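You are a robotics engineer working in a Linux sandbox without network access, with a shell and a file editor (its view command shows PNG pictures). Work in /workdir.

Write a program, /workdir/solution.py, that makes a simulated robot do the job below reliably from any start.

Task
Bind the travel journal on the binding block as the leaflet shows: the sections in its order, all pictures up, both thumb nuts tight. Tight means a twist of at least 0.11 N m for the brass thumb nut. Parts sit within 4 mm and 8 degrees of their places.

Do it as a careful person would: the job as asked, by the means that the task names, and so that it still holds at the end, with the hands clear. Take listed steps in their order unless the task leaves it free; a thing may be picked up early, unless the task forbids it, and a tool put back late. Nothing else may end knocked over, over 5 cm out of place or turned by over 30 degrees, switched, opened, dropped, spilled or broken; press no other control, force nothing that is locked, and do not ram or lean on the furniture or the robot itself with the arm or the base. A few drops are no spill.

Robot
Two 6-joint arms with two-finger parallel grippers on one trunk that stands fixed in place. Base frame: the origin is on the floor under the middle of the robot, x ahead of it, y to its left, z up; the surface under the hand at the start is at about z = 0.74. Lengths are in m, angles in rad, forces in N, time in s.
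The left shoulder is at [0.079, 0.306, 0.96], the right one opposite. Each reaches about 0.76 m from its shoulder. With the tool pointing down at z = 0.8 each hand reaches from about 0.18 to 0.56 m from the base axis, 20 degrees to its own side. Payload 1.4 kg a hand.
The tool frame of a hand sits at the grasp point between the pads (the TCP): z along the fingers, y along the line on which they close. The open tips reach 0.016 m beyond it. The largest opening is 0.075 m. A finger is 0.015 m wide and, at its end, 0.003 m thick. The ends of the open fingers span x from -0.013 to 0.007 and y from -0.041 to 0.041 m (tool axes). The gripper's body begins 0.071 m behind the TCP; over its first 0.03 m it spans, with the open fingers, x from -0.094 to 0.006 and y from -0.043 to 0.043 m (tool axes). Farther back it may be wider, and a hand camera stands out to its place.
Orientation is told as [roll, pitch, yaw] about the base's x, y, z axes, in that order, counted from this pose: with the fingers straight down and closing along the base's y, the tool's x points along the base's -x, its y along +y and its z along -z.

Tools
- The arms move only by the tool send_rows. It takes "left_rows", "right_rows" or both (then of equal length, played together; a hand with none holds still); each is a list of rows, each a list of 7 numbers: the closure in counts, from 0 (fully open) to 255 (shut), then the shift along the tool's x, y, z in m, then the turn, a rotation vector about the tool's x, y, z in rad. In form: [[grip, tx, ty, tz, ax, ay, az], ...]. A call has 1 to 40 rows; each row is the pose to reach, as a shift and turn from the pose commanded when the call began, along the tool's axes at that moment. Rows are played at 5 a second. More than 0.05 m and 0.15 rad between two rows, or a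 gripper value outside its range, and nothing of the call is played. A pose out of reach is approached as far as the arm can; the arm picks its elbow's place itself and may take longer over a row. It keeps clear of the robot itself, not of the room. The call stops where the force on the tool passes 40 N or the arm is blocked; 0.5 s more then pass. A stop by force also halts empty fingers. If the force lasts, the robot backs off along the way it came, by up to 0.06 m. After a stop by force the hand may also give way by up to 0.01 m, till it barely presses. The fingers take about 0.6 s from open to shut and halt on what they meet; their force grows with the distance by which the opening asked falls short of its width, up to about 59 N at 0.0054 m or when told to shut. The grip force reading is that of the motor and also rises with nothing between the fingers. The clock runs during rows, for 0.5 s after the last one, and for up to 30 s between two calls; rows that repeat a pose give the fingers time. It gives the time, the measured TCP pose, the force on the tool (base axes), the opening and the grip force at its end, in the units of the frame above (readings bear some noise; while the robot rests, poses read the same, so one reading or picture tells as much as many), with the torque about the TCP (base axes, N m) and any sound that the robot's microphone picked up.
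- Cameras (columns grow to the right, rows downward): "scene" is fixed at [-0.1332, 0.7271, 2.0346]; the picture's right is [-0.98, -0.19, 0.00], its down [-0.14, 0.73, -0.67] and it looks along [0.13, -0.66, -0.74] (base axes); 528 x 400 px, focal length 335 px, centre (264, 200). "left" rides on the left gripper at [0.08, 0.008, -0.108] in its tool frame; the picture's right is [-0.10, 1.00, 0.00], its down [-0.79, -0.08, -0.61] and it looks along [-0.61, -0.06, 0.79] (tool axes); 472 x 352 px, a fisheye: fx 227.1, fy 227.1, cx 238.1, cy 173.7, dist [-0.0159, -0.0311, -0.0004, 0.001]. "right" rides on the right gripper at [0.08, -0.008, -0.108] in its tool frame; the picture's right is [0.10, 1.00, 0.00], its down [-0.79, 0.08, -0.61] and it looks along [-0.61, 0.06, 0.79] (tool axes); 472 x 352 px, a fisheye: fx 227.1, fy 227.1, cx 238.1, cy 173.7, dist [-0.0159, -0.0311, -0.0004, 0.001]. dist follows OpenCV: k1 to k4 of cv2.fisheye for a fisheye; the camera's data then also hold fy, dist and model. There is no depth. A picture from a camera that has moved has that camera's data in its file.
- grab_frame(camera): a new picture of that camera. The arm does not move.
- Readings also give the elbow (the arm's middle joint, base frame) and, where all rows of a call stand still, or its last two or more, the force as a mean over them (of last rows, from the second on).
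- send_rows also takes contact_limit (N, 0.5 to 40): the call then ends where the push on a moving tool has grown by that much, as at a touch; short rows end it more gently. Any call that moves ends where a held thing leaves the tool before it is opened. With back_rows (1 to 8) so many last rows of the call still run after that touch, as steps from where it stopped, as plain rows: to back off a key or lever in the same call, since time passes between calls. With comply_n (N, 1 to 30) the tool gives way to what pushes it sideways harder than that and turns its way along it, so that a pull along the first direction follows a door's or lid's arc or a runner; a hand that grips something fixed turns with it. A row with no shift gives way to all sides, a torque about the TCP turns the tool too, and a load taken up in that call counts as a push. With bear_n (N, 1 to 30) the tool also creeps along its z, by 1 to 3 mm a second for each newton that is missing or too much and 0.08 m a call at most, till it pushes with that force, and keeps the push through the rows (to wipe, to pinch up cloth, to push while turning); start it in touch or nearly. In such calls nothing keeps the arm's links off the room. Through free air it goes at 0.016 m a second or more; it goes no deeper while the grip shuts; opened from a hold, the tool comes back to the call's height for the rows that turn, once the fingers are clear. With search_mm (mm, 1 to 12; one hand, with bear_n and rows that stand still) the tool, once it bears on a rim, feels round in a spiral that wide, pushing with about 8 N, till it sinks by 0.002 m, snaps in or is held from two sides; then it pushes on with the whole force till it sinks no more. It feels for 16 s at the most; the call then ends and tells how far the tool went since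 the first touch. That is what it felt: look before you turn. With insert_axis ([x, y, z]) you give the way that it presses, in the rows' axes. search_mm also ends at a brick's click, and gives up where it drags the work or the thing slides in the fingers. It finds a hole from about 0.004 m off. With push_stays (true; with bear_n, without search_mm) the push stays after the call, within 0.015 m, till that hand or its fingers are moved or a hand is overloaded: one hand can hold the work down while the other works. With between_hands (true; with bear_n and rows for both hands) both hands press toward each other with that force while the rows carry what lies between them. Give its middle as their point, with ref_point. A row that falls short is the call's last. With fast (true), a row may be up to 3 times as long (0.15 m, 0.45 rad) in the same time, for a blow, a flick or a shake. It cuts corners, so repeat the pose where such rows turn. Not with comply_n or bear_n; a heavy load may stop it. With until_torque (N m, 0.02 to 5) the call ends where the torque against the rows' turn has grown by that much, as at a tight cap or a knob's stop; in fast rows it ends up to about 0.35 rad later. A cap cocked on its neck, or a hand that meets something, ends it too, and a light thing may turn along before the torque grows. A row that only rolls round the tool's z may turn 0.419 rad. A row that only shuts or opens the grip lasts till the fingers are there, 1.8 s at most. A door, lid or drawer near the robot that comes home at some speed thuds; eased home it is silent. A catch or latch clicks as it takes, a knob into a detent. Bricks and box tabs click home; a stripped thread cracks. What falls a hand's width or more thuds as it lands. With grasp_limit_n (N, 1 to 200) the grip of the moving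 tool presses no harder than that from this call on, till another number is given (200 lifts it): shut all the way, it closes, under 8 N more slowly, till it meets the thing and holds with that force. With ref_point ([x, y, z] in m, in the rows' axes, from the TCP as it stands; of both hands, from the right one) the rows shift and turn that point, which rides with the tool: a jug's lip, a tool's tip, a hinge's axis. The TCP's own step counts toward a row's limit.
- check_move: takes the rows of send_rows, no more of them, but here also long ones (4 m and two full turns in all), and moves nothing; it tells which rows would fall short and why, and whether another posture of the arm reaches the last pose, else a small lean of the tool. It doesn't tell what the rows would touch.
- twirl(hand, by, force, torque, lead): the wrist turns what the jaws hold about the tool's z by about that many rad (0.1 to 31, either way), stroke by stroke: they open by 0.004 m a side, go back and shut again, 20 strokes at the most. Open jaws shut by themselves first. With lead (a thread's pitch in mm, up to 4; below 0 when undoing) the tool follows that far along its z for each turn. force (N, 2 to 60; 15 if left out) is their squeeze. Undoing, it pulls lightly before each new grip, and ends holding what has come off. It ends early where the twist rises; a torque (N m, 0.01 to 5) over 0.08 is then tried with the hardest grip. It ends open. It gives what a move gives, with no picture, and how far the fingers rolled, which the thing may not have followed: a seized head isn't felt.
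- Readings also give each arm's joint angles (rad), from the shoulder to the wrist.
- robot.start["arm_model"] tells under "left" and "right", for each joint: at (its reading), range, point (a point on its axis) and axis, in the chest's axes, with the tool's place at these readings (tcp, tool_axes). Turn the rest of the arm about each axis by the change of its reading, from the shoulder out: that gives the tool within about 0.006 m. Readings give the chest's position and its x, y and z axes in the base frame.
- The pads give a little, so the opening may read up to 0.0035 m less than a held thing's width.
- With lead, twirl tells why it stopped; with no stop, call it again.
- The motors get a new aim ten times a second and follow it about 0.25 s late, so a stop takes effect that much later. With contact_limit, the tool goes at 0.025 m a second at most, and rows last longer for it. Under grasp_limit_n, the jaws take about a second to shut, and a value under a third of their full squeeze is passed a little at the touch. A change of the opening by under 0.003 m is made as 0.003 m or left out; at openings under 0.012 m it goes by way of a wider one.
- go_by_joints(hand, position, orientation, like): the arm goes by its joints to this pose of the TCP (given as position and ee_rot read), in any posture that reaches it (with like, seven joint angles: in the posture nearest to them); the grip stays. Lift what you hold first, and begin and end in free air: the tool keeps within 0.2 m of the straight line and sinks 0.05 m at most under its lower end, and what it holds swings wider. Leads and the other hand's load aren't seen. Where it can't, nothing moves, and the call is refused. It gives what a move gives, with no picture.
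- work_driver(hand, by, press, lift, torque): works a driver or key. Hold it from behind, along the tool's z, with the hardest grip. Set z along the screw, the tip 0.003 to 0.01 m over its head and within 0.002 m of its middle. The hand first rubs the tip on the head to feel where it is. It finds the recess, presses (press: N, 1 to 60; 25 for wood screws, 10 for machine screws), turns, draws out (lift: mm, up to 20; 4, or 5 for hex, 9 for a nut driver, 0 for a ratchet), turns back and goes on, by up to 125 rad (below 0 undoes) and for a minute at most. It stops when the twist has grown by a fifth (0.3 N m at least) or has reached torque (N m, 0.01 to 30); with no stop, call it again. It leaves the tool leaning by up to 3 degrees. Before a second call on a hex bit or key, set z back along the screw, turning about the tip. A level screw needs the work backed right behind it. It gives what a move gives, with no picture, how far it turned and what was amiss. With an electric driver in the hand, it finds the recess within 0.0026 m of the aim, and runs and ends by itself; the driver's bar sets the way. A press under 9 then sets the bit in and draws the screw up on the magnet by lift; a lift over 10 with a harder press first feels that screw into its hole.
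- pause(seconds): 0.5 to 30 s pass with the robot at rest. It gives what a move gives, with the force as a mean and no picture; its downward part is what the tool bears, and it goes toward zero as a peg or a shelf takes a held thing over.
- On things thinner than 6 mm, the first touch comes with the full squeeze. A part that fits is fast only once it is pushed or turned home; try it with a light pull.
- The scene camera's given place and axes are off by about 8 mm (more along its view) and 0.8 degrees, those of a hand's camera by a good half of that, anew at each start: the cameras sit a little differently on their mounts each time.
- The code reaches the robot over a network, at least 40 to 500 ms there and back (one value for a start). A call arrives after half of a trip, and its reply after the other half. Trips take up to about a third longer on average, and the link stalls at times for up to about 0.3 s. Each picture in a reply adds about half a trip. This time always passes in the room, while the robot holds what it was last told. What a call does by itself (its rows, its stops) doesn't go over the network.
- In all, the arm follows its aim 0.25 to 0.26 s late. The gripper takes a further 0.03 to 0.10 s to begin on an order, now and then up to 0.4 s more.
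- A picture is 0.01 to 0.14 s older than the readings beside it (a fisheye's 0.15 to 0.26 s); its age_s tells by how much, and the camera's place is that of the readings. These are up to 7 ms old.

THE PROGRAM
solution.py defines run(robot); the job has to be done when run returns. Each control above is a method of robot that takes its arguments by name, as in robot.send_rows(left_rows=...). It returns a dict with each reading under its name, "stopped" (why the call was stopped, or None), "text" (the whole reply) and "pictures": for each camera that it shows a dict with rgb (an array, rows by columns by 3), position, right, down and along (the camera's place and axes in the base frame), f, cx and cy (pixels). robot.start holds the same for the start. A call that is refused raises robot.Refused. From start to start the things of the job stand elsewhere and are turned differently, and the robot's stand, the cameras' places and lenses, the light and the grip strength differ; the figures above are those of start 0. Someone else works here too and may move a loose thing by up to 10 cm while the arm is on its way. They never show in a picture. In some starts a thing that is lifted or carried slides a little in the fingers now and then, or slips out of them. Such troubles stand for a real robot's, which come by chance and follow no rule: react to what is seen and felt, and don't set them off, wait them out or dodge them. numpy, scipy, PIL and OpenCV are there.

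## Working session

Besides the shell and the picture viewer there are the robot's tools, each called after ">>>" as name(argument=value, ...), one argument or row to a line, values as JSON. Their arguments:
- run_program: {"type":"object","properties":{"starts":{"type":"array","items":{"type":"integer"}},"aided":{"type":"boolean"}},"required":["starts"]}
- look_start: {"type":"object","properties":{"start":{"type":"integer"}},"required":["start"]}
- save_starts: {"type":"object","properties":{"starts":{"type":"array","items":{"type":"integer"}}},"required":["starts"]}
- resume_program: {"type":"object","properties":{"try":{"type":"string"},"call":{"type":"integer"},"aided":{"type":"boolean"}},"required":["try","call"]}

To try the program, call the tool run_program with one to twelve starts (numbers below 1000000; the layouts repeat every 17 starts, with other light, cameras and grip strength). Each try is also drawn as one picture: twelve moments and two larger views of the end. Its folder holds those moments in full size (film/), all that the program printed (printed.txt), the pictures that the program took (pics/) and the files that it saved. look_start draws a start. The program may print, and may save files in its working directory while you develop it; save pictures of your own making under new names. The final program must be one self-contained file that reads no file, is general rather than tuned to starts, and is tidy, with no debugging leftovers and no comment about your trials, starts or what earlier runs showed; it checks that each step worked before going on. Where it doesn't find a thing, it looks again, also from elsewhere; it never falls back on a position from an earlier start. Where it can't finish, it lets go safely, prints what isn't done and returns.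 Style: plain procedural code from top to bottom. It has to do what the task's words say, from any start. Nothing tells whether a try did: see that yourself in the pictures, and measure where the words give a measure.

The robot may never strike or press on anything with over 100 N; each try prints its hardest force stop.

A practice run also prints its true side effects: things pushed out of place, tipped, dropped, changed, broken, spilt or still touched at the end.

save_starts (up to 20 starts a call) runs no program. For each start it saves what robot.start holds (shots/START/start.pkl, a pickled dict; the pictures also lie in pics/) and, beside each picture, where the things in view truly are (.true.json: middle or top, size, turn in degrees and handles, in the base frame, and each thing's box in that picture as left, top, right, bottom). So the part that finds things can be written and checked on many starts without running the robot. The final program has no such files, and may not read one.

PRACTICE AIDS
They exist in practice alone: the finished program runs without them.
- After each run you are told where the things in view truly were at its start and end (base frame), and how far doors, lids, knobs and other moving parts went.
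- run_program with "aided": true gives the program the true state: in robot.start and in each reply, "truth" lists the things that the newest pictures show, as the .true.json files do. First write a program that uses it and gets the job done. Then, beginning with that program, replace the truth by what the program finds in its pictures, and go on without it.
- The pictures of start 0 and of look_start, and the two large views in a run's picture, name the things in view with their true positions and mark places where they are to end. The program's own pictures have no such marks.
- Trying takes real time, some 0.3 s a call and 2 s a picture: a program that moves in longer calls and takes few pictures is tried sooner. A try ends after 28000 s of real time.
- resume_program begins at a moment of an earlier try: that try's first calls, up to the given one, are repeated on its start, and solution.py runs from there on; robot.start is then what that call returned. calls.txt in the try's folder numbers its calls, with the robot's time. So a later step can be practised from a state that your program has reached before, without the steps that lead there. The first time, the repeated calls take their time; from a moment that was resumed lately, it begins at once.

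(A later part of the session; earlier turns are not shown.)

```bash
cd /workdir; cat src/0*.py 2>/dev/null; cat src/10_geometry.py src/20_camera.py src/30_arms.py
```

```text
"""Bind the travel journal: post bar, back cover, sections, front cover, washers, thumb nuts."""
from itertools import product
from types import SimpleNamespace as Record

import cv2
import numpy as np
from scipy.optimize import linear_sum_assignment
from scipy.spatial.transform import Rotation

# ---------------------------------------------------------------- poses and arm kinematics

HANDS = ("left", "right")
SIDE = {"left": 1.0, "right": -1.0}
TOOL_DOWN = np.diag([-1.0, 1.0, -1.0])
UP = np.array([0.0, 0.0, 1.0])

# Both arms' joint angles are kept in the right arm's sense.
JOINT_LOW = np.array([-1.2, -1.4, 0.55, -1.49, 0.2, -2.02])
JOINT_HIGH = np.array([1.2, 2.0, 2.9, 1.49, 2.94, 2.02])
SHOULDER_X, SHOULDER_Y, SHOULDER_Z, SHOULDER_OUT = 0.06, 0.3, 0.96, 0.02
UPPER_ARM, FOREARM, FOREARM_RISE, WRIST_DROP = 0.264, 0.245, 0.06, 0.074
WRIST_TO_TCP = np.array([0.044, 0.0, 0.1662])


def unit(v):
    v = np.asarray(v, float)
    return v / (np.linalg.norm(v, axis=-1, keepdims=True) + 1e-12)


def wrap(angle):
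    return (angle + np.pi) % (2 * np.pi) - np.pi


def turn(w):
    """Rotation matrix of a rotation vector."""
    return cv2.Rodrigues(np.array(w, float))[0]


def turn_of(R):
    """Rotation vector of a rotation matrix."""
    return Rotation.from_matrix(R).as_rotvec()


def pose(p=(0, 0, 0), R=None):
    T = np.eye(4)
    T[:3, 3] = p
    if R is not None:
        T[:3, :3] = R
    return T


def flat_pose(x, y, z, yaw):
    return pose((x, y, z), turn((0, 0, yaw)))


def yaw_of(T):
    return np.arctan2(T[1, 0], T[0, 0])


def inverse(T):
    return pose(-T[:3, :3].T @ T[:3, 3], T[:3, :3].T)


def apply(T, points):
    """Points moved by a pose, or by each of many poses."""
    points = np.asarray(points, float)
    shift = T[..., :3, 3] if points.ndim == 1 or T.ndim == 2 else T[..., None, :3, 3]
    return points @ np.swapaxes(T[..., :3, :3], -1, -2) + shift


def shifted(T, d):
    """The pose moved by d in the base frame."""
    T = T.copy()
    T[..., :3, 3] += d
    return T


def nudged(T, d):
    """The pose moved by d[:3] and turned by d[3:] about its own origin, in the outer frame's axes."""
    return pose(T[:3, 3] + d[:3], turn(d[3:]) @ T[:3, :3])


def difference(A, B):
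    """The six numbers by which nudged() takes B to A."""
    return np.r_[A[:3, 3] - B[:3, 3], turn_of(A[:3, :3] @ B[:3, :3].T)]


def between(A, B, share):
    return nudged(A, share * difference(B, A))


def distance(A, B):
    """Level distance between two poses."""
    return np.linalg.norm(A[:2, 3] - B[:2, 3])


def chain(hand, q):
    """Tool pose, and each joint's axis and a point on it."""
    R = turn((0, 0, q[0]))
    base = np.array([SHOULDER_X, SIDE[hand] * SHOULDER_Y, SHOULDER_Z])
    across = R[:, 1]
    shoulder = base + R[:, 0] * SHOULDER_OUT
    R = R @ turn((0, q[1], 0))
    elbow = shoulder + R[:, 2] * UPPER_ARM
    R = R @ turn((0, q[2] - np.pi / 2, 0))
    wrist = elbow + R @ (FOREARM, 0, FOREARM_RISE)
    R = R @ turn((0, q[3] - np.pi / 2, 0))
    centre = wrist - R[:, 2] * WRIST_DROP
    swing = -R[:, 0]
    R = R @ turn((np.pi / 2 - q[4], 0, 0)) @ turn((0, 0, -q[5])) @ TOOL_DOWN
    axes = np.array([UP, across, across, across, swing, R[:, 2]])
    points = np.array([base, shoulder, elbow, wrist, centre, centre])
    return pose(centre + R @ WRIST_TO_TCP, R), axes, points


def forward(hand, q):
    return chain(hand, q)[0]


def jacobian(hand, q):
    T, axes, points = chain(hand, q)
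    return np.vstack([np.cross(axes, T[:3, 3] - points).T, axes.T])


def joints_for(hand, T):
    """Elbow-up joint angles for tool poses; an elbow angle below zero means too far."""
    centre = apply(T, -WRIST_TO_TCP) - (SHOULDER_X, SIDE[hand] * SHOULDER_Y, SHOULDER_Z)
    q1 = np.arctan2(centre[..., 1], centre[..., 0])
    c, s, R = np.cos(q1)[..., None], np.sin(q1)[..., None], T[..., :3, :3] @ TOOL_DOWN
    ahead, aside = c * R[..., 0, :] + s * R[..., 1, :], c * R[..., 1, :] - s * R[..., 0, :]
    pitch = np.arctan2(ahead[..., 2], R[..., 2, 2])
    out = np.hypot(centre[..., 0], centre[..., 1]) - SHOULDER_OUT + WRIST_DROP * np.sin(pitch)
    up = centre[..., 2] + WRIST_DROP * np.cos(pitch)
    fore = np.hypot(FOREARM, FOREARM_RISE)
    cosine = (out ** 2 + up ** 2 - UPPER_ARM ** 2 - fore ** 2) / (2 * UPPER_ARM * fore)
    bend = np.arccos(np.clip(cosine, -1, 1))
    q2 = np.arctan2(out, up) - np.arctan2(fore * np.sin(bend), UPPER_ARM + fore * np.cos(bend))
    q3 = bend + np.arctan2(FOREARM_RISE, FOREARM) - 10 * np.maximum(cosine - 1, 0)
    return np.stack([q1, q2, q3, wrap(pitch - q2 - q3 + np.pi), np.arccos(np.clip(-aside[..., 2], -1, 1)),
                     -np.arctan2(aside[..., 0], aside[..., 1])], -1)


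def read_pose(reply, hand):
    angles = Rotation.from_euler("xyz", reply[hand + "_ee_rot"])
    return pose(reply[hand + "_position"], angles.as_matrix() @ TOOL_DOWN)


# ---------------------------------------------------------------- hand cameras

GREY = 110.0


def make_lens(picture):
    return Record(f=picture["f"], centre=np.array([picture["cx"], picture["cy"]]),
                  k=np.asarray(picture["dist"], float), size=picture["rgb"].shape[1::-1])


def distortion(lens, angle):
    a2 = angle * angle
    return 1 + a2 * (lens.k[0] + a2 * (lens.k[1] + a2 * (lens.k[2] + a2 * lens.k[3])))


def pixels_of(lens, points):
    """Pixels of points given in the camera's frame."""
    r = np.hypot(points[..., 0], points[..., 1]) + 1e-12
    angle = np.minimum(np.arctan2(r, points[..., 2]), 1.45)
    return points[..., :2] * (lens.f * angle * distortion(lens, angle) / r)[..., None] + lens.centre


def rays_of(lens, pixels):
    """Unit rays, in the camera's frame, through pixels."""
    x = (np.asarray(pixels, float) - lens.centre) / lens.f
    r = np.linalg.norm(x, axis=-1) + 1e-12
    angle = r.copy()
    for _ in range(10):
        angle = np.minimum(r / distortion(lens, angle), 1.45)
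    return np.concatenate([x * (np.sin(angle) / r)[..., None], np.cos(angle)[..., None]], -1)


def project(view, points):
    return pixels_of(view.lens, (np.asarray(points, float) - view.T[:3, 3]) @ view.T[:3, :3])


def on_plane(view, pixels, z):
    """Where the rays through pixels meet the level plane at height z."""
    rays = rays_of(view.lens, pixels) @ view.T[:3, :3].T
    return view.T[:3, 3] + rays * ((z - view.T[2, 3]) / np.minimum(rays[..., 2], -1e-3))[..., None]


def sample(image, pixels):
    """Interpolated image values; the result has the pixels' shape."""
    flat = np.asarray(pixels, np.float32).reshape(-1, 2)
    count = len(flat)
    padded = np.zeros((-(-max(count, 1) // 1024) * 1024, 2), np.float32)
    padded[:count] = flat
    values = cv2.remap(image, padded.reshape(-1, 1024, 2), None, cv2.INTER_LINEAR)
    return values.reshape((-1,) + image.shape[2:])[:count].reshape(np.shape(pixels)[:-1] + image.shape[2:])


# One finger's outline as its camera sees it, in tool axes from the pad's face: back, tip, inner edge.
FINGER_OUTLINE = 1e-3 * np.array([(6.3, 17.6, -37.9), (5.75, 7.4, -12.4), (5.4, 2.55, 15.9), (4.55, 0.3, 16.0),
                                  (-5.8, 0.3, 16.65), (-17.9, 0.1, 2.0), (-51.3, 2.3, -35.2)])
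FINGER_ROOT = 1e-3 * np.array([(-70, 3, -58), (6, 0, -66), (6, 27, -64), (6, 24, -50)])
TIP_DEPTH = 0.016
GRIPPER_FRONT = 1e-3 * np.array([(6, y, -60) for y in np.linspace(-64, 64, 9)])


def clear_mask(lens, mount, opening):
    """Pixels that show the room: inside the lens's circle and not hidden by the gripper."""
    width, height = lens.size
    columns, rows = np.meshgrid(np.arange(width), np.arange(height))
    inside = np.hypot(columns - lens.centre[0], rows - lens.centre[1]) < 0.98 * width / 2
    inside &= (rows > 1) & (columns > 1) & (columns < width - 2)
    hidden = np.zeros((height, width), np.uint8)
    to_camera = inverse(mount)
    for sign in (1, -1):
        corners = (np.vstack([FINGER_OUTLINE, FINGER_ROOT]) + (0, opening / 2, 0)) * (1, sign, 1)
        ring = np.vstack([np.linspace(a, b, 5) for a, b in zip(corners, np.roll(corners, -1, 0))])
        cv2.fillPoly(hidden, [np.round(pixels_of(lens, apply(to_camera, ring))).astype(np.int32)], 1)
    front = pixels_of(lens, apply(to_camera, GRIPPER_FRONT))
    body = np.vstack([front, (front[-1, 0], height), (front[0, 0], height)])
    cv2.fillPoly(hidden, [np.round(body).astype(np.int32)], 1)
    hidden = cv2.dilate(hidden, cv2.getStructuringElement(cv2.MORPH_ELLIPSE, (5, 5)))
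    return (inside & (hidden == 0)).astype(np.float32)


def without(view, corners):
    """The view with what lies behind a convex body masked out."""
    corners = np.asarray(corners, float)
    between = np.vstack([corners * t + corners[:, None].reshape(-1, 1, 3) * (1 - t) for t in (0, 0.25, 0.5)])
    pixels = np.round(project(view, between.reshape(-1, 3))).astype(np.int32)
    hidden = np.zeros(view.clear.shape, np.uint8)
    cv2.fillConvexPoly(hidden, cv2.convexHull(pixels), 1)
    masked = Record(**vars(view))
    masked.clear = view.clear * (cv2.dilate(hidden, np.ones((5, 5), np.uint8)) == 0)
    return masked


# ---------------------------------------------------------------- fitting outlines to edges

def line_edge(a, b, outward, like, spacing=0.004, sigma=0.35):
    """Sample points of a straight edge; like() rates the colour expected on its inner side."""
    a, b = np.array(a, float), np.array(b, float)
    count = max(2, int(round(np.linalg.norm(b - a) / spacing)))
    points = a + ((np.arange(count) + 0.5) / count)[:, None] * (b - a)
    return Record(points=points, tangents=np.tile(unit(b - a), (count, 1)),
                  outward=np.tile(unit(outward), (count, 1)), like=like, sigma=sigma)


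def arc_edge(centre, radius, angles, sense, like, sigma=0.35):
    """Sample points of a circle about z; sense is 1 for a disc's rim and -1 for a hole's."""
    radial = np.stack([np.cos(angles), np.sin(angles), np.zeros(len(angles))], 1)
    return Record(points=np.array(centre, float) + radius * radial, tangents=np.cross(UP, radial),
                  outward=sense * radial, like=like, sigma=sigma)


def find_edges(view, T, edges, reach):
    """Searches across each modelled edge point for the picture's edge."""
    sizes = [len(e.points) for e in edges]
    local = np.vstack([e.points for e in edges])
    points = apply(T, local)
    at = project(view, points)
    along = unit(project(view, points + 1e-4 * np.vstack([e.tangents for e in edges]) @ T[:3, :3].T) - at)
    out = project(view, points + 1e-4 * np.vstack([e.outward for e in edges]) @ T[:3, :3].T) - at
    normal = along[:, ::-1] * (-1, 1)
    normal = normal * np.where((normal * out).sum(1) < 0, -1, 1)[:, None]
    steps = np.arange(-np.ceil(reach) - 2.5, np.ceil(reach) + 2.6, 0.5)
    grid = at[:, None] + steps[None, :, None] * normal[:, None]
    profile = sum(sample(view.image, grid + k * along[:, None]) for k in (-0.8, 0, 0.8)) / 3
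    strength = np.linalg.norm(profile[:, 4:] - profile[:, :-4], axis=2)[:, 2:-2]
    likeness = np.vstack([e.like(p) for e, p in zip(edges, np.split(profile, np.cumsum(sizes)[:-1]))])
    clear = sample(view.clear, grid) > 0.99
    offsets = steps[5:-5]
    before, peak, after = strength[:, :-2], strength[:, 1:-1], strength[:, 2:]
    inner, outer = likeness[:, 1:-9], likeness[:, 9:-1]
    score = np.sqrt(peak) * inner * (1.15 - np.minimum(outer / (inner + 1e-3), 1))
    score *= (peak >= before) & (peak > after) & (peak > 0.07) & clear[:, 3:-7] & clear[:, 7:-3]
    score *= (inner > 0.15) * np.exp(-0.5 * (offsets / (0.8 * reach)) ** 2)
    rows, best = np.arange(len(at)), score.argmax(1)
    a, b, c = before[rows, best], peak[rows, best], after[rows, best]
    shift = offsets[best] + 0.25 * (a - c) / np.minimum(a - 2 * b + c, -1e-6)
    middle = len(steps) // 2
    visible = clear[:, middle - 3:middle + 4].all(1)
    found = visible & (score[rows, best] > 0)
    sigma = np.repeat([e.sigma for e in edges], sizes) * np.hypot(1, 0.2 / np.maximum(b, 1e-3))
    return Record(local=local[found], pixels=(at + shift[:, None] * normal)[found], normal=normal[found],
                  sigma=sigma[found], visible=int(visible.sum()), total=len(at),
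                  edge=np.repeat(np.arange(len(edges)), sizes)[found])


def edge_errors(view, T, found):
    """Pixel errors of the found edge points, and how they change as the pose is nudged."""
    points = apply(T, found.local)
    at = project(view, points)
    slope = np.stack([((project(view, points + 1e-5 * e) - at) * found.normal).sum(1) / 1e-5 for e in np.eye(3)], 1)
    return ((found.pixels - at) * found.normal).sum(1), np.hstack([slope, np.cross(points - T[:3, 3], slope)])


def fit_outline(view, T, outline, spread, reaches=(6, 4, 2.5, 2)):
    """Moves a pose till the outline lies on the picture's edges.

    outline(eye) gives the edges for a camera at eye in the thing's frame; spread holds how far
    the pose may be off (six standard deviations, or their covariance).
    """
    spread = np.asarray(spread, float)
    prior = np.zeros((7, 7))
    prior[:6, :6] = np.diag(spread ** -2.0) if spread.ndim == 1 else np.linalg.inv(spread)
    prior[6, 6] = 0.1 ** -2
    guess, swell = T, 0.0
    for reach in reaches:
        found = find_edges(view, T, outline(apply(inverse(T), view.T[:3, 3])), reach)
        if len(found.local) < 6:
            return Record(T=guess, support=0.0, seen=found.visible / found.total, count=0, info=np.zeros((6, 6)))
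        for scale in (reach, 0.5 * reach, max(0.25 * reach, 0.6)):
            errors, slopes = edge_errors(view, T, found)
            errors, slopes = errors - swell, np.c_[slopes, np.ones(len(errors))]
            weights = 1 / ((1 + (errors / scale) ** 2) ** 2 * (found.sigma ** 2 + (0.2 * scale) ** 2))
            info = slopes.T @ (slopes * weights[:, None])
            step = np.linalg.solve(info + prior, slopes.T @ (weights * errors) - prior @ np.r_[difference(T, guess), swell])
            T, swell = nudged(T, step[:6]), swell + step[6]
    good = np.abs(edge_errors(view, T, found)[0] - swell) < 0.9
    info = info[:6, :6] - np.outer(info[:6, 6], info[6, :6]) / (info[6, 6] + prior[6, 6])
    return Record(T=T, support=good.sum() / max(found.visible, 1), seen=found.visible / found.total,
                  count=int(good.sum()), info=info, found=found, good=good)


def like_paint(colour, dimmest=0.6, brightest=1.55, spread=0.09, sheens=(0,)):
    """Rates colours by their nearness to a paint under dimmer or brighter light, which may burn it out."""
    gains = np.geomspace(dimmest, brightest, 2 + int(np.log(brightest / dimmest) / 0.12))
    shades = np.vstack([np.hypot(gains[:, None] * colour, sheen) for sheen in sheens])
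    shades = (np.minimum(shades, 255) / GREY).astype(np.float32)
    sizes = (shades ** 2).sum(1)
    scales = (spread * np.sqrt(sizes) + 0.04) ** -2

    def rate(values):
        misses = ((values ** 2).sum(-1)[..., None] - 2 * values @ shades.T + sizes) * scales
        return np.exp(-0.5 * misses.min(-1))
    return rate


def highest(level):
< truncated lines 342-378 >
...view, nominal, opening):
    """The camera's true place on its hand, from the fingers in a picture with a light background."""
    own = Record(image=view.image, lens=view.lens, T=np.eye(4), clear=np.ones(view.image.shape[:2], np.float32))
    edges = finger_edges(opening)
    lever = np.eye(6)
    lever[:3, 3:] = np.cross(np.eye(3), inverse(nominal)[:3, 3]).T
    spread = lever @ np.diag([0.0035] * 3 + [0.005] * 3) ** 2 @ lever.T
    fit = fit_outline(own, inverse(nominal), lambda eye: edges, spread, (18, 12, 8, 5, 3, 2, 2))
    return inverse(fit.T), fit.support


# ---------------------------------------------------------------- searching a picture for a flat pattern

WORK_AREA = np.array([[0.12, -0.66], [0.86, 0.66]])


def patch(u0, u1, v0, v1, step=0.008):
    """Points spread over a rectangle."""
    u, v = np.meshgrid(*[np.linspace(a, b, 1 + int(round((b - a) / step))) for a, b in ((u0, u1), (v0, v1))])
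    return np.stack([u.ravel(), v.ravel(), 0 * u.ravel()], 1)


def border(u0, u1, v0, v1, step=0.012):
    return np.vstack([patch(u0, u1, v0, v0, step), patch(u0, u1, v1, v1, step),
                      patch(u0, u0, v0, v1, step), patch(u1, u1, v0, v1, step)])


def from_above(view, z, cell, area=WORK_AREA, farthest=0.5):
    """The picture laid out on the level plane at height z."""
    low = np.maximum(area[0], view.T[:2, 3] - farthest)
    high = np.maximum(np.minimum(area[1], view.T[:2, 3] + farthest), low + 4 * cell)
    x, y = np.meshgrid(np.arange(low[0], high[0], cell), np.arange(low[1], high[1], cell), indexing="ij")
    points = np.stack([x, y, np.full(x.shape, z)], -1)
    pixels = project(view, points)
    clear = (sample(view.clear, pixels) > 0.99) & (np.linalg.norm(points - view.T[:3, 3], axis=-1) < farthest)
    return Record(image=sample(view.image, pixels), clear=clear.astype(np.float32), points=points, cell=cell)


def match_pattern(plan, marks, yaws, count=2, stride=2):
    """The best flat poses of a pattern in a plan. Each mark is a colour rating, its points and its weight."""
    maps = [rate(plan.image) * plan.clear for rate, _, _ in marks]
    size = np.linalg.norm(marks[0][1], axis=1).max()
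    box = 2 * int(size / plan.cell) + 1
    filled = cv2.boxFilter(maps[0], -1, (box, box), normalize=False, borderType=cv2.BORDER_CONSTANT) * plan.cell ** 2
    spots = np.argwhere(filled[::stride, ::stride] > 0.25 * len(marks[0][1]) * 0.008 ** 2) * stride
    if not len(spots):
        return []
    pad = int(max(np.linalg.norm(points, axis=1).max() for _, points, _ in marks) / plan.cell) + 2
    width = plan.clear.shape[1] + 2 * pad
    clear, maps = np.pad(plan.clear, pad).ravel(), [np.pad(m, pad).ravel() for m in maps]
    origins = (spots + pad) @ (width, 1)
    scores = np.zeros((len(spots), len(yaws)))
    for k, yaw in enumerate(yaws):
        for values, (_, points, weight) in zip(maps, marks):
            at = origins[:, None] + np.round((points @ turn((0, 0, yaw)).T)[:, :2] / plan.cell).astype(int) @ (width, 1)
            seen = clear[at].mean(1)
            scores[:, k] += weight * values[at].mean(1) / np.maximum(seen, 0.65 if weight > 0 else 0.3)
    found = []
    for _ in range(count):
        spot, k = np.unravel_index(scores.argmax(), scores.shape)
        if scores[spot, k] > 0.3:
            found.append(flat_pose(*plan.points[tuple(spots[spot])], yaws[k]))
        near = np.linalg.norm(spots - spots[spot], axis=1) * plan.cell < 0.6 * size
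        scores[np.ix_(near, np.abs(wrap(yaws - yaws[k])) < 0.7)] = 0
    return found


# ---------------------------------------------------------------- moving the soft arms

FULL_OPENING = 0.075
GEAR_PLAY = 1e-3 * np.array([3.5, 0, 0, 3, 1, 2])
WORK_POSTURE = np.array([0.0, 0.6, 1.55, 1.0, np.pi / 2, 0.0])
JOINT_GIVE = 1e-3 * np.array([0, 3.7, -8.4, -14.3, -25.8, 0])


def camera_pose(picture):
    axes = np.array([picture["right"], picture["down"], picture["along"]]).T
    return pose(picture["position"], turn(turn_of(axes)))


def new_arm(hand, start):
    tool = read_pose(start, hand)
    picture = start["pictures"][hand]
    mount = inverse(tool) @ camera_pose(picture)
    return Record(hand=hand, q=joints_for(hand, tool), play=np.zeros(6), command=tool, sense=np.zeros(6),
                  gap=FULL_OPENING, opening=FULL_OPENING, twist=0.0, held=None, mount=mount, told_mount=mount,
                  lens=make_lens(picture), offsets=np.zeros(6), shift=np.zeros(3), wrist=np.eye(4))


def tool_at(arm, q):
    """Where the fingers truly are when the joints read q."""
    return shifted(forward(arm.hand, q + arm.offsets + JOINT_GIVE * (q - WORK_POSTURE)), arm.shift) @ arm.wrist


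def tool_of(arm):
    return tool_at(arm, arm.q + arm.play)


def joints_at(arm, T):
    q = joints_for(arm.hand, shifted(T @ inverse(arm.wrist), -arm.shift)) - arm.offsets
    return WORK_POSTURE + (q - WORK_POSTURE) / (1 + JOINT_GIVE)


def joint_room(q):
    """How far the joint nearest to its limit is from it."""
    return np.minimum(q - JOINT_LOW, JOINT_HIGH - q).min(-1)


def friction(hand, q):
    """How far each joint sags past its command, and how far it trails it."""
    wrist = chain(hand, q)[2][4]
    out = np.hypot(wrist[0] - SHOULDER_X, wrist[1] - SIDE[hand] * SHOULDER_Y) - 0.4
    return (1e-3 * np.array([0, 3 + 12 * out, 2.5, 0, 0, 0]),
            1e-3 * np.array([5.8, 22.5 + 62 * out, 12.5, 9, 10, 8.5]))


def take_up_play(arm, q):
    arm.play = np.clip(arm.play - (q - arm.q), -GEAR_PLAY, GEAR_PLAY)
    arm.q = q


def take_readings(job, reply):
    for hand, arm in job.arms.items():
        take_up_play(arm, joints_for(hand, read_pose(reply, hand)))
        arm.opening, arm.twist = reply[hand + "_opening"], reply[hand + "_ft_torque"][2]


def pin_command(job, arm):
    """Commands the pose that the arm has, so that the commanded pose is known again."""
    arm.command = forward(arm.hand, np.clip(arm.q - friction(arm.hand, arm.q)[0], JOINT_LOW - 0.03, JOINT_HIGH + 0.03))
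    angles = Rotation.from_matrix(arm.command[:3, :3] @ TOOL_DOWN).as_euler("xyz")
    try:
        take_readings(job, job.robot.go_by_joints(hand=arm.hand, position=arm.command[:3, 3].tolist(),
                                                  orientation=angles.tolist()))
    except job.robot.Refused:
        take_readings(job, job.robot.pause(seconds=0.5))
    arm.sense = np.zeros(6)


def send(job, arm, commands, **options):
    """Plays commanded poses, one a row. Returns why the robot stopped, or None."""
    poses = [arm.command]
    for T in commands:
        step = difference(T, poses[-1])
        count = int(max(np.linalg.norm(step[:3]) / 0.048, np.linalg.norm(step[3:]) / 0.145)) + 1
        poses += [between(poses[-1], T, k / count) for k in range(1, count + 1)]
    grip = float(np.clip(255 * (1 - arm.gap / FULL_OPENING), 0, 255))
    poses = poses[1:]
    while poses:
        rows = []
        for T in poses[:40]:
            relative = inverse(arm.command) @ T
            rows.append([grip] + relative[:3, 3].tolist() + turn_of(relative[:3, :3]).tolist())
            if np.linalg.norm(rows[-1][4:]) > 2.8:
                break
        reply = job.robot.send_rows(**{arm.hand + "_rows": rows}, **options)
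        arm.command, poses = poses[len(rows) - 1], poses[len(rows):]
        take_readings(job, reply)
        if reply["stopped"]:
            pin_command(job, arm)
            return reply["stopped"]
    return None


def follow(job, arm, path, rest=2, **options):
    """Leads the arm along joint angles, commanding each joint ahead by its friction."""
    level, sense = arm.q + arm.play, np.zeros(6)
    levels, senses = [level], [sense]
    for q in path:
        moving = np.abs(q - level) > 0.002
        sense = np.where(moving, np.sign(q - level), sense)
        level = np.where(moving | (sense * (q - level) > 0), q, level)
        levels.append(level)
        senses.append(sense)
    commands = []
    for level, sense, coming in zip(levels, senses, senses[1:] + senses[-1:]):
        sag, band = friction(arm.hand, level)
        lead = np.where(coming != sense, 0.7 * coming, sense)
        motor = level + np.where(lead == 0, -arm.play, lead * (band + GEAR_PLAY))
        commands.append(forward(arm.hand, np.clip(motor - sag, JOINT_LOW - (0, 0, 0.1, 0.04, 0.04, 0.035), JOINT_HIGH + 0.035)))
    for level in levels[1:len(levels) // 2]:
        take_up_play(arm, level)
    arm.sense = senses[-1]
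    stopped = send(job, arm, commands + commands[-1:] * rest, **options)
    if stopped:
        raise RuntimeError("the %s arm was stopped: %s" % (arm.hand, stopped))


def eased(length, limit):
    """Shares of a way, one a row, that start and end gently; length and limit are in the same unit."""
    count = int(np.ceil(length / limit))
    steps = np.minimum(np.minimum(np.arange(1, count + 3), np.arange(count + 2, 0, -1)) ** 1.5 / 5, 1)
    return np.cumsum(steps) / steps.sum()


def straight_path(arm, start, goal, speed):
    step = difference(goal, start)
    length = max(np.linalg.norm(step[:3]), 0.2 * np.linalg.norm(step[3:]), 1e-6)
    return [joints_at(arm, between(start, goal, share)) for share in eased(length, speed / 5)]


def move(job, arm, *goals, speed=0.05, rest=2):
    """Moves the fingers in straight lines through the poses."""
    path, start = [], tool_of(arm)
    for goal in goals:
        path += straight_path(arm, start, goal, speed)
        start = goal
    if min(joint_room(q) for q in path) < min(-0.06, joint_room(arm.q) - 0.03):
        raise RuntimeError("a pose is out of the %s arm's reach" % arm.hand)
    follow(job, arm, path, rest)


def settle(job, arm, goal, point=(0, 0, 0.012), within=(0.0007, 0.001, 0.02, 0.012), tries=5):
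    """Corrects what friction left: within holds the level, height, tilt and turn errors allowed at a point of the tool."""
    allowed = np.array(within)[[0, 0, 1, 2, 2, 3]]
    goal = goal @ pose(point)
    for attempt in range(tries + 1):
        q = arm.q + arm.play
        now = tool_at(arm, q) @ pose(point)
        error = difference(goal, now) / allowed
        if attempt == tries or max(np.hypot(*error[:2]), np.abs(error[2:]).max()) < 1:
            return max(np.hypot(*error[:2]), np.abs(error[2:]).max())
        slopes = np.array([difference(tool_at(arm, q + 1e-4 * e) @ pose(point), now) / 1e-4 for e in np.eye(6)]).T
        slopes /= allowed[:, None]
        stiff = 1 / np.array([0.01, 0.012, 0.02, 0.02, 0.02, 0.03]) ** 2
        for _ in range(2):
            step = np.linalg.solve(slopes.T @ slopes + np.diag(stiff), slopes.T @ error)
            idle = np.linalg.norm(slopes * step, axis=0) < 0.4
            stiff = np.where(idle, 1e12, stiff)
        sag, band = friction(arm.hand, q)
        sense = np.where(idle, 0, np.sign(step))
        fresh = q + step - sag + sense * (band + GEAR_PLAY)
        further = np.clip(joints_for(arm.hand, arm.command) + 0.9 * step, fresh - 0.005, fresh + 0.005)
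        motor = np.where(idle, arm.q - sag, np.where(sense == arm.sense, further, fresh))
        arm.sense = sense
        command = forward(arm.hand, np.clip(motor, JOINT_LOW - (0, 0, 0.1, 0.04, 0.04, 0.035), JOINT_HIGH + 0.035))
        stopped = send(job, arm, [command] * 2)
        if stopped:
            raise RuntimeError("the %s arm was stopped: %s" % (arm.hand, stopped))


def set_grip(job, arm, gap, force=None, rows=2):
    """Opens or shuts the fingers to a gap while the joints stay where they are."""
    arm.gap, arm.sense = gap, np.zeros(6)
    still = forward(arm.hand, arm.q - friction(arm.hand, arm.q)[0])
    send(job, arm, [still] * rows, **({"grasp_limit_n": force} if force else {}))


def look(job, arm):
    picture = job.robot.grab_frame(camera=arm.hand)["pictures"][arm.hand]
    take_up_play(arm, (arm.q + joints_for(arm.hand, camera_pose(picture) @ inverse(arm.told_mount))) / 2)
    return placed(Record(arm=arm, q=arm.q + arm.play, lens=arm.lens, image=picture["rgb"].astype(np.float32) / GREY,
                         clear=clear_mask(arm.lens, arm.mount, arm.opening)))


def placed(view):
    """Sets the view's camera pose by what is now known of the arm."""
    view.T = tool_at(view.arm, view.q) @ view.arm.mount
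    return view


# ---------------------------------------------------------------- learning where the hands truly are

# Per arm: six joint offsets, the fingers' error in the work posture, and a shift and turn of the hand.
ERROR_SPREAD = np.array([0.012, 0.018, 0.018, 0.06, 0.04, 0.06, 0.003, 0.003, 0.008] + [0.0012] * 3 + [0.006] * 3)
POSE_NOISE = np.diag([0.0007] * 3 + [0.004] * 3) ** 2


def set_errors(arm, errors):
    arm.offsets = errors[:6]
    arm.shift = errors[6:9] + (forward(arm.hand, WORK_POSTURE) - forward(arm.hand, WORK_POSTURE + arm.offsets))[:3, 3]
    arm.wrist = pose(errors[9:12], turn(errors[12:]))


def note_sighting(job, view, fit, place):
    """Keeps a sighting of a thing that lies level; place is shared by all sightings of it at that spot."""
    weight = fit.info @ np.linalg.inv(3 * np.eye(6) + POSE_NOISE @ fit.info)
    job.sightings.append(Record(arm=view.arm, q=view.q, seen=inverse(view.T @ inverse(view.arm.mount)) @ fit.T,
                                weight=(weight + weight.T) / 2, place=place))


def calibrate(job, rounds=2):
    """Finds the arms' errors and the things' places that agree best with all sightings."""
    places = list({id(s.place): s.place for s in job.sightings}.values())
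    column = {id(place): 30 + 3 * k for k, place in enumerate(places)}
    home = {hand: jacobian(hand, WORK_POSTURE)[:3] for hand in HANDS}
    prior = np.r_[np.tile(ERROR_SPREAD ** -2.0, 2), np.ones(3 * len(places))]
    for _ in range(rounds):
        normal, slope = np.diag(prior), -prior * np.r_[job.errors, np.zeros(3 * len(places))]
        for s in job.sightings:
            _, axes, points = chain(s.arm.hand, s.q + s.arm.offsets)
            tool = tool_at(s.arm, s.q)
            thing, R = tool @ s.seen, tool[:3, :3]
            slopes = np.zeros((6, 18))
            slopes[:, :6] = np.vstack([np.cross(axes, thing[:3, 3] - s.arm.shift - points).T - home[s.arm.hand], axes.T])
            slopes[:3, 6:9], slopes[:3, 9:12] = np.eye(3), R
            slopes[:, 12:15] = np.vstack([np.cross(R.T, thing[:3, 3] - tool[:3, 3]).T, R])
            slopes[[0, 1, 5], [15, 16, 17]] = -1
            error = difference(s.place.T, thing)
            weight = s.weight / (1 + error @ s.weight @ error / 25)
            at = np.r_[15 * HANDS.index(s.arm.hand) + np.arange(15), column[id(s.place)] + np.arange(3)]
            normal[np.ix_(at, at)] += slopes.T @ weight @ slopes
            slope[at] += slopes.T @ weight @ error
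        step = np.linalg.solve(normal, slope)
        job.errors = job.errors + step[:30]
        for k, hand in enumerate(HANDS):
            set_errors(job.arms[hand], job.errors[15 * k:15 * k + 15])
        for place in places:
            x, y, yaw = step[column[id(place)]:][:3]
            place.T = nudged(place.T, np.array([x, y, 0, 0, 0, yaw]))
```

```bash
cd /workdir; sed -n 190,240p src/20_camera.py; cat src/40_models.py src/42_spotting.py
```

```text
    def rate(values):
        misses = ((values ** 2).sum(-1)[..., None] - 2 * values @ shades.T + sizes) * scales
        return np.exp(-0.5 * misses.min(-1))
    return rate


def highest(level):
    """Rates the parts of each profile by a level, from its lowest to its highest."""
    low, high = level.min(-1, keepdims=True), level.max(-1, keepdims=True)
    return 0.05 + 0.95 * (level - low) / (high - low + 1e-3)


def like_any(values):
    return np.ones(values.shape[:-1], np.float32)


def like_darker(values):
    return highest(-values.sum(-1))


def like_brighter(values):
    return highest(values.sum(-1))


def brassiness(values):
    return values @ np.float32([0.8, 0.4, -1.2]) / (values.sum(-1) + 0.3) ** 0.75


def like_brass(values):
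    return highest(brassiness(values))


def finger_edges(opening):
    edges = []
    for sign in (1, -1):
        corners = (FINGER_OUTLINE + (0, opening / 2, 0)) * (1, sign, 1)
        outward = [(0, sign, 0), (0, sign, 0), (0, 0, 1), (0, -sign, 0), (0, -sign, 0), (0, -sign, 0)]
        for a, b, out in zip(corners[:-1], corners[1:], outward):
            trim = 0.08 if np.linalg.norm(b - a) > 0.004 else 0.1
            edges.append(line_edge(a + trim * (b - a), b - trim * (b - a), out, like_darker, 0.003))
    return edges


def find_mount(view, nominal, opening):
    """The camera's true place on its hand, from the fingers in a picture with a light background."""
    own = Record(image=view.image, lens=view.lens, T=np.eye(4), clear=np.ones(view.image.shape[:2], np.float32))
    edges = finger_edges(opening)
    lever = np.eye(6)
    lever[:3, 3:] = np.cross(np.eye(3), inverse(nominal)[:3, 3]).T
    spread = lever @ np.diag([0.0035] * 3 + [0.005] * 3) ** 2 @ lever.T
    fit = fit_outline(own, inverse(nominal), lambda eye: edges, spread, (18, 12, 8, 5, 3, 2, 2))


# ---------------------------------------------------------------- what the things look like

TABLE_Z, REST_Z, BLOCK_Z = 0.74, 0.754, 0.77
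SECTION_PAINTS = {"purple": (150, 97, 180), "yellow": (250, 202, 46), "teal": (53, 161, 152), "red": (232, 66, 54),
                  "green": (94, 156, 58), "pink": (262, 182, 199), "blue": (66, 98, 179), "orange": (264, 155, 66)}
PAINTS = dict(SECTION_PAINTS, back=(66, 58, 53), front=(148, 82, 42))
LIKE = {name: like_paint(np.array(colour), spread=0.08) for name, colour in PAINTS.items()}
LIKE_NEAR = {name: like_paint(np.array(colour), 0.45, 1.6, 0.08, (0, 45, 70)) for name, colour in PAINTS.items()}
LIKE_WOOD = like_paint(np.array((225, 172, 113)), 0.62, 1.4, 0.07)
LIKE_PAPER = like_paint(np.array((250, 236, 205)), 0.7, 1.4, 0.12)

# A plate is a section or a cover. Its frame lies in the middle of its top, x from the holes to the free end.
PLATE_HALF = np.array([0.085, 0.0279])
HOLES = np.array([(-0.073, 0.018, 0), (-0.073, -0.018, 0)])
PICTURES = dict({name: (-0.0225, 0.0783, -0.0203, 0.0203) for name in SECTION_PAINTS}, front=(0.0377, 0.0725, -0.024, 0.024))


def thickness(name):
    return 0.004 if name in SECTION_PAINTS else 0.0035


def box_edges(u0, u1, v0, v1, z, sense, like, sigma=0.35, trim=0.002):
    """The four sides of a level rectangle; sense is 1 where like() rates its inside and -1 its outside."""
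    return [line_edge((u0 + trim, v0, z), (u1 - trim, v0, z), (0, -sense, 0), like, sigma=sigma),
            line_edge((u0 + trim, v1, z), (u1 - trim, v1, z), (0, sense, 0), like, sigma=sigma),
            line_edge((u0, v0 + trim, z), (u0, v1 - trim, z), (-sense, 0, 0), like, sigma=sigma),
            line_edge((u1, v0 + trim, z), (u1, v1 - trim, z), (sense, 0, 0), like, sigma=sigma)]


def plate_outline(name, holes=True):
    like, (length, width) = LIKE_NEAR[name], PLATE_HALF

    def outline(eye):
        edges = box_edges(-length, length, -width, width, 0, 1, like)
        for edge in edges:
            facing = (eye - edge.points[0]) @ edge.outward[0] / max(eye[2], 0.01)
            if facing > 0:
                edge.sigma = 0.35 + min(1.5 * facing, 1.0)
                if name == "back":
                    edge.points[:, 2] = -0.003
                elif name != "front":
                    edge.points[edge.points[:, 0] > -0.05, 2] = -0.003
        if holes:
            edges += [arc_edge(hole, 0.0033, np.arange(8) * np.pi / 4, -1, like, 0.5) for hole in HOLES]
        if name in PICTURES:
            edges += box_edges(*PICTURES[name], 0, -1, like)
        return edges
    return outline


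def plate_marks(name):
    points = patch(-0.081, 0.081, -0.024, 0.024)
    marks = [(LIKE[name], border(-0.092, 0.092, -0.036, 0.036), -0.7)]
    if name in PICTURES:
        u0, u1, _, v1 = PICTURES[name]
        printed = (points[:, 0] > u0 - 0.002) & (points[:, 0] < u1 + 0.002) & (np.abs(points[:, 1]) < v1 + 0.002)
        marks.append((LIKE[name], points[printed][::2], -0.4))
        points = points[~printed]
    return [(LIKE[name], points, 1.0)] + marks


# The block's frame is that of a plate's underside when the plate lies in its place.
BLOCK_HALF, BLOCK_BASE = np.array([0.102, 0.05]), -0.012
POCKET = pose((-0.073, 0, -0.004))
POCKET_HALF = np.array([0.0099, 0.028])
SWATCHES = np.array([(-0.0801 + 0.02405 * k, -0.0407, BLOCK_BASE + 0.0004) for k in range(8)])


def facing(edges, eye, least):
    """Those edges whose outer side the eye is on."""
    return [e for e in edges if (eye - e.points[0]) @ e.outward[0] > least]


def block_outline(bare):
    def outline(eye):
        length, width = BLOCK_HALF
        rim = box_edges(-length, length, -width, width, BLOCK_BASE - 0.0005, 1, like_brighter)[1:]
        edges = [e for e in rim if not facing([e], eye, 0.004)]
        for u, v, z in SWATCHES:
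            edges += box_edges(u - 0.0068, u + 0.0068, v - 0.0058, v + 0.0058, z, -1, like_brighter, 0.4)
        if bare:
            (u, _, _), (du, dv) = POCKET[:3, 3], POCKET_HALF
            edges += facing(box_edges(u - du, u + du, -dv, dv, 0, -1, like_brighter, 0.3), eye, 0.004)
            edges += facing(box_edges(-0.09, 0, -0.03, 0.03, 0, 1, like_brighter, 0.3)[2:3], eye, 0.02)
        return edges
    return outline


def block_marks():
    digits = SWATCHES - (0.012, 0, 0)
    return [(LIKE_WOOD, patch(-0.096, 0.096, -0.022, 0.044, 0.011), 1.0), (LIKE_WOOD, SWATCHES, -0.3),
            (LIKE_PAPER, np.vstack([digits + (0, v, 0) for v in (-0.004, 0.004)]), 0.4),
            (LIKE_WOOD, border(-0.115, 0.115, -0.063, 0.063), -0.8)]


# The bar's frame lies in the middle of its underside, a nut's and a washer's in their middle; z is the bore.
BAR_HALF, BAR_THICKNESS = np.array([0.009, 0.027]), 0.004
POST_Y, POST_RADIUS, POST_TOP, POST_FLAT = 0.018, 0.0027, 0.06, 0.0012
NUT_RADIUS, NUT_HEIGHT = 0.0073, 0.013
WASHER_RADIUS, WASHER_HEIGHT = 0.009, 0.005


def box_corners(low, high):
    return np.array([(x, y, z) for x in (low[0], high[0]) for y in (low[1], high[1]) for z in (low[2], high[2])])


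def rod_edges(centre, radius, z0, z1, eye, like, sigma=0.35):
    """The two sides of an upright rod as the eye sees them."""
    across = np.cross(UP, unit((eye - centre) * (1, 1, 0)))
    return [line_edge(centre + s * radius * across + z0 * UP, centre + s * radius * across + z1 * UP, s * across,
                      like, 0.003, sigma) for s in (1, -1)]


def arc_toward(eye, count, span):
    return np.arctan2(eye[1], eye[0]) + np.linspace(-span, span, count)


def post_edges(eye, lowest):
    edges = []
    for y in (POST_Y, -POST_Y):
        foot, tip = np.array([0, y, 0]), np.array([0, y, POST_TOP])
        across = unit(np.cross(UP, eye - tip))
        tip = tip + 0.7 * POST_FLAT * np.cross(UP, across) * np.sign(eye[2] - POST_TOP)
        edges += rod_edges(foot, POST_RADIUS, lowest, POST_TOP - 0.005, eye, like_brass)
        edges.append(line_edge(tip - 0.0007 * across, tip + 0.0007 * across, np.cross(eye - tip, across), like_any))
    return edges


def bar_outline(eye):
    edges = post_edges(eye, 0.012)
    face, back = (BAR_THICKNESS, 0) if eye[2] > 0 else (0, BAR_THICKNESS)
    for edge in box_edges(-BAR_HALF[0], BAR_HALF[0], -BAR_HALF[1], BAR_HALF[1], face, 1, like_brass, trim=0.0025):
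        steep = (eye - edge.points[0]) @ edge.outward[0] / abs(eye[2])
        if steep > 0:
            edge.points[:, 2] = back if steep > 1.2 else 0.7 * face + 0.3 * back
            edge.sigma = 0.35 + min(steep, 0.6)
        edges.append(edge)
    return edges


def nut_outline(eye):
    end = np.copysign(NUT_HEIGHT / 2, eye[2])
    edges = rod_edges(np.zeros(3), NUT_RADIUS, -0.005, 0.005, eye, like_brass, 0.5)
    edges.append(arc_edge((0, 0, end), NUT_RADIUS, arc_toward(-eye, 13, 1.35), 1, like_brass))
    edges.append(arc_edge((0, 0, -end), NUT_RADIUS, arc_toward(eye, 9, 1.35), 1, like_brass, 0.7))
    if abs(unit(eye)[2]) > 0.5:
        edges.append(arc_edge((0, 0, end), 0.0028, np.arange(10) * np.pi / 5, -1, like_brighter))
    return edges


def washer_outline(eye):
    top = (0, 0, WASHER_HEIGHT / 2)
    return [arc_edge(top, WASHER_RADIUS, arc_toward(-eye, 24, 3.01), 1, like_any),
            arc_edge(top, 0.0034, arc_toward(-eye, 9, 1.9), -1, like_brighter)]


def kind_of(name):
    return "plate" if name in PAINTS else name.split()[-1]


def outline_of(name):
    if name in PAINTS:
        return plate_outline(name)
    return {"block": block_outline(True), "bar": bar_outline, "nut": nut_outline, "washer": washer_outline}[kind_of(name)]


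def boxes_of(name):
    """Boxes, each as its lowest and highest corner, that hold a thing."""
    if name in PAINTS:
        return [(np.r_[-PLATE_HALF, -thickness(name)], np.r_[PLATE_HALF, 0])]
    if name == "block":
        return [(np.r_[-BLOCK_HALF, TABLE_Z - BLOCK_Z], np.r_[BLOCK_HALF, BLOCK_BASE]),
                ((-0.09, -0.034, BLOCK_BASE), (-0.057, 0.034, 0)), ((-0.057, -0.022, BLOCK_BASE), (0.087, 0.022, 0))]
    if name == "bar":
        return [(np.r_[-BAR_HALF, 0], np.r_[BAR_HALF, BAR_THICKNESS])] + [
            ((-POST_RADIUS, y - POST_RADIUS, 0), (POST_RADIUS, y + POST_RADIUS, POST_TOP)) for y in (POST_Y, -POST_Y)]
    half = np.array((NUT_RADIUS, NUT_RADIUS, NUT_HEIGHT / 2) if kind_of(name) == "nut" else
                    (WASHER_RADIUS, WASHER_RADIUS, WASHER_HEIGHT / 2))
    return [(-half, half)]


def corners_of(name):
    return np.vstack([box_corners(*box) for box in boxes_of(name)])


def paint_misses(colour):
    """How unlike each paint a colour is, allowing for more or less light and for sheen."""
    gains, sheens = [a.reshape(-1, 1) for a in np.meshgrid(np.geomspace(0.55, 1.7, 40), np.arange(-30, 61, 5))]
    odd = (np.log(gains[:, 0]) / 0.2) ** 2 + (sheens[:, 0] / 15) ** 2
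    return {name: ((((np.clip(gains * paint + sheens, 0, 255) - colour) / (4 + 0.025 * colour)) ** 2).sum(1) + odd).min()
            for name, paint in PAINTS.items()}


def colour_at(view, points):
    """The middle colour at those points that the view shows, or None."""
    pixels = project(view, points)
    shown = sample(view.clear, pixels) > 0.99
    return np.median(sample(view.image, pixels)[shown], 0) * GREY if shown.sum() >= 4 else None


def has_paint(view, T, name):
    colour = colour_at(view, apply(T, plate_marks(name)[0][1]))
    misses = paint_misses(colour) if colour is not None else None
    return misses is not None and misses[name] < min(misses.values()) + 3


def spot_flat(view, name, z, spread):
    """Looks all over a picture for the block or a plate that lies at about this height."""
    plan = from_above(view, z + (BLOCK_BASE / 2 if name == "block" else 0), 0.0025)
    best = None
    for T in match_pattern(plan, block_marks() if name == "block" else plate_marks(name), np.arange(48) * np.pi / 24):
        T[2, 3] = z
        fit = fit_outline(view, T, outline_of(name), spread, (10, 7, 5, 3, 2, 2))
        if fit.support > 0.6 and fit.seen > 0.55 and (best is None or fit.count > best.count):
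            if name == "block" or has_paint(view, fit.T, name):
                best = fit
    return best


# ---------------------------------------------------------------- spotting the small parts

BOARD_Z, PEG_Z = 0.748, 0.756
LYING_BAR = pose((0, 0, 0.009), turn((0, np.radians(97), 0)))
LYING_NUT = pose((0, 0, NUT_RADIUS), turn((0, np.pi / 2, 0)))
BAR_INSIDE = np.vstack([patch(-0.005, 0.005, -0.022, 0.022, 0.01) + (0, 0, 0.003),
                        [(0, y, z) for y in (POST_Y, -POST_Y) for z in np.linspace(0.014, 0.054, 6)]])
BAR_OUTSIDE = np.vstack([border(-0.015, 0.015, -0.033, 0.033, 0.015), [(0, y, 0.068) for y in (POST_Y, -POST_Y)],
                         [(0, y, z) for y in (-0.028, 0, 0.028) for z in (0.03, 0.05)]])
STANDING = np.array([0.004, 0.004, 0.002, 0.005, 0.005, 0.08])


def step_up(x):
    return np.clip(0.5 + x, 0, 1)


def brass_share(image):
    """How surely each pixel shows brass rather than wood, paint or the table."""
    red = image[..., 0] + 0.02
    green, depth = image[..., 1] / red, (1.25 * image[..., 1] - image[..., 2]) / red
    return (step_up((depth - 0.545) / 0.06) * step_up((0.95 - green) / 0.08) * step_up((green - 0.66) / 0.06)
            * step_up((red - 0.4) / 0.2)).astype(np.float32)


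def ring(radius, z, count=10):
    angles = np.arange(count) * 2 * np.pi / count
    return np.stack([radius * np.cos(angles), radius * np.sin(angles), np.full(count, z)], 1)


def brass_blobs(view):
    """The middle pixel of each patch of brass nearby, and its area in square millimetres."""
    share = cv2.GaussianBlur(brass_share(view.image), (0, 0), 1.0) * view.clear
    _, _, stats, middles = cv2.connectedComponentsWithStats((share > 0.4).astype(np.uint8))
    away = np.linalg.norm(on_plane(view, middles[1:], BOARD_Z) - view.T[:3, 3], axis=1)
    areas = stats[1:, cv2.CC_STAT_AREA] * (1000 * away / view.lens.f) ** 2
    return share, [(pixel, area) for pixel, area, d in zip(middles[1:], areas, away) if d < 0.42 and 25 < area < 3000]


def dark_spots(view, z):
    """Places at this height where a dark spot has a brighter, warm ring all round it."""
    plan = from_above(view, z, 0.001, farthest=0.36)
    grey = cv2.GaussianBlur(plan.image.sum(-1), (0, 0), 1.0)
    steps = np.round(ring(5.5, 0, 8)[:, :2]).astype(int)
    around = np.sort([np.roll(grey * plan.clear, step, (0, 1)) for step in steps], 0)
    warm = cv2.blur(plan.image[..., 0] - plan.image[..., 2], (11, 11)) > 0.2
    depth = (around[1] - cv2.blur(grey, (3, 3))) / (around[4] + 0.3) * warm * (around[0] > 0) * plan.clear
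    peaks = np.argwhere((depth > 0.04) & (depth == cv2.dilate(depth, np.ones((9, 9), np.uint8))))
    return [plan.points[i, j] for i, j in sorted(peaks.tolist(), key=lambda at: -depth[at[0], at[1]])[:12]]


def bar_guesses(view, share, pixel):
    """The standing and the lying pose that best cover a patch of brass."""
    guesses = []
    places = on_plane(view, pixel, TABLE_Z + 0.01) + patch(-0.035, 0.035, -0.035, 0.035, 0.0035) - 0.01 * UP
    for stance, span in ((np.eye(4), np.pi), (LYING_BAR, 2 * np.pi)):
        best = []
        for yaw in np.arange(0, span, np.pi / 15):
            T = flat_pose(0, 0, 0, yaw) @ stance
            inside, outside = (sample(share, project(view, places[:, None] + apply(T, points))).mean(1)
                               for points in (BAR_INSIDE, BAR_OUTSIDE))
            score = inside - 0.6 * outside
            best.append((score.max(), shifted(T, places[score.argmax()])))
        score, T = max(best, key=lambda b: b[0])
        guesses += [T] if score > 0.25 else []
    return guesses


def small_guesses(view, kind):
    if kind == "washer":
        return [pose(p - UP * WASHER_HEIGHT / 2) for p in dark_spots(view, PEG_Z + WASHER_HEIGHT)]
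    share, blobs = brass_blobs(view)
    if kind == "bar":
        return [T for pixel, area in blobs if area > 120 for T in bar_guesses(view, share, pixel)]
    middles = [on_plane(view, pixel, TABLE_Z + 0.007) for pixel, area in blobs if area < 500]
    return ([pose(p) for p in middles] + [pose(p - UP * NUT_HEIGHT / 2) for p in dark_spots(view, TABLE_Z + NUT_HEIGHT)]
            + [flat_pose(p[0], p[1], TABLE_Z, yaw) @ LYING_NUT for p in middles for yaw in np.arange(4) * np.pi / 4])


def material_fit(view, T, kind):
    """How well the colours on and round a small part at this pose suit it, from 0 to 1."""
    def shown(points):
        pixels = project(view, apply(T, points))
        return sample(view.image, pixels)[sample(view.clear, pixels) > 0.99]

    eye = apply(inverse(T), view.T[:3, 3])
    if kind == "bar":
        inside, outside = shown(BAR_INSIDE), shown(BAR_OUTSIDE)
    else:
        half, radius = (NUT_HEIGHT / 2, NUT_RADIUS) if kind == "nut" else (WASHER_HEIGHT / 2, WASHER_RADIUS)
        side = ring(radius, 0, 24)
        inside = shown(np.vstack([ring(0.69 * radius, np.copysign(half, eye[2]))]
                                 + [side[unit(side) @ unit(eye * (1, 1, 0)) > 0.6]] * (kind == "nut")))
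        outside = shown(ring(2 * radius, 0))
    if len(inside) < 4 or len(outside) < 4:
        return 0.0
    if kind == "washer":
        red, green, blue = np.median(inside, 0)
        tan = step_up((green / red - 0.69) / 0.06) * step_up((0.73 - blue / red) / 0.1)
        return tan * (1 - brass_share(inside).mean())
    glare = 0.7 * (inside[:, 1] * GREY > 215)
    return float(np.clip(1.5 * (np.maximum(brass_share(inside), glare).mean() - brass_share(outside).mean()), 0, 1))


def fit_small(view, T, kind, spread=STANDING):
    """Fits a small part's outline; its merit, from 0 to 1, counts edges and colours."""
    lying = abs(T[2, 2]) < 0.7
    spread = np.r_[spread[:5], 0.3] if lying and kind == "nut" else spread
    scale = view.lens.f / np.linalg.norm(T[:3, 3] - view.T[:3, 3])
    fit = fit_outline(view, T, outline_of(kind), spread, (max(0.004 * scale, 3), max(0.0025 * scale, 2.5), 2, 2))
    fit.merit = fit.support * material_fit(view, fit.T, kind) * min(fit.seen / 0.8, 1) if fit.count else 0.0
    return fit


def spot_small(view, kind):
    """All that looks like a bar, a nut or a washer in a picture, the likeliest first."""
    found = []
    for fit in sorted((fit_small(view, T, kind) for T in small_guesses(view, kind)), key=lambda fit: -fit.merit):
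        if fit.merit > 0.3 and all(distance(fit.T, other.T) > 0.012 for other in found):
            found.append(fit)
    return found


def slid_to(view, T, z):
    """The pose moved along the line of sight to this height."""
    ray = T[:3, 3] - view.T[:3, 3]
    return shifted(T, ray * (z - T[2, 3]) / ray[2])


def table_height(T, kind):
    """The height of a small part's frame when it rests on the table in this stance."""
    lying = abs(T[2, 2]) < 0.7
    return TABLE_Z + {"bar": 0.009 * lying, "nut": NUT_RADIUS if lying else NUT_HEIGHT / 2, "washer": WASHER_HEIGHT / 2}[kind]


def agreed_places(sightings, kind):
    """Poses at which the lines of sight of several views meet, each with its weight, the weightiest first."""
    places = []
    while sightings and len(places) < 5:
        eyes = np.array([view.T[:3, 3] for view, _ in sightings])
        rays = unit(np.array([fit.T[:3, 3] for _, fit in sightings]) - eyes)
        merits = np.array([fit.merit for _, fit in sightings]) ** 3
        options = []
        for view, fit in sightings:
            for rise in np.arange(0, 0.075, 0.001):
                T = slid_to(view, fit.T, table_height(fit.T, kind) + rise)
                misses = np.linalg.norm(np.cross(T[:3, 3] - eyes, rays), axis=1)
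                weight = merits @ np.exp(-0.5 * (misses / 0.002) ** 2) * (1 - 3 * rise) + 0.3 * fit.merit ** 3
                options.append(Record(T=T, weight=weight, misses=misses))
        places.append(max(options, key=lambda option: option.weight))
        sightings = [s for s, miss in zip(sightings, places[-1].misses) if miss > 0.008]
    return places
```

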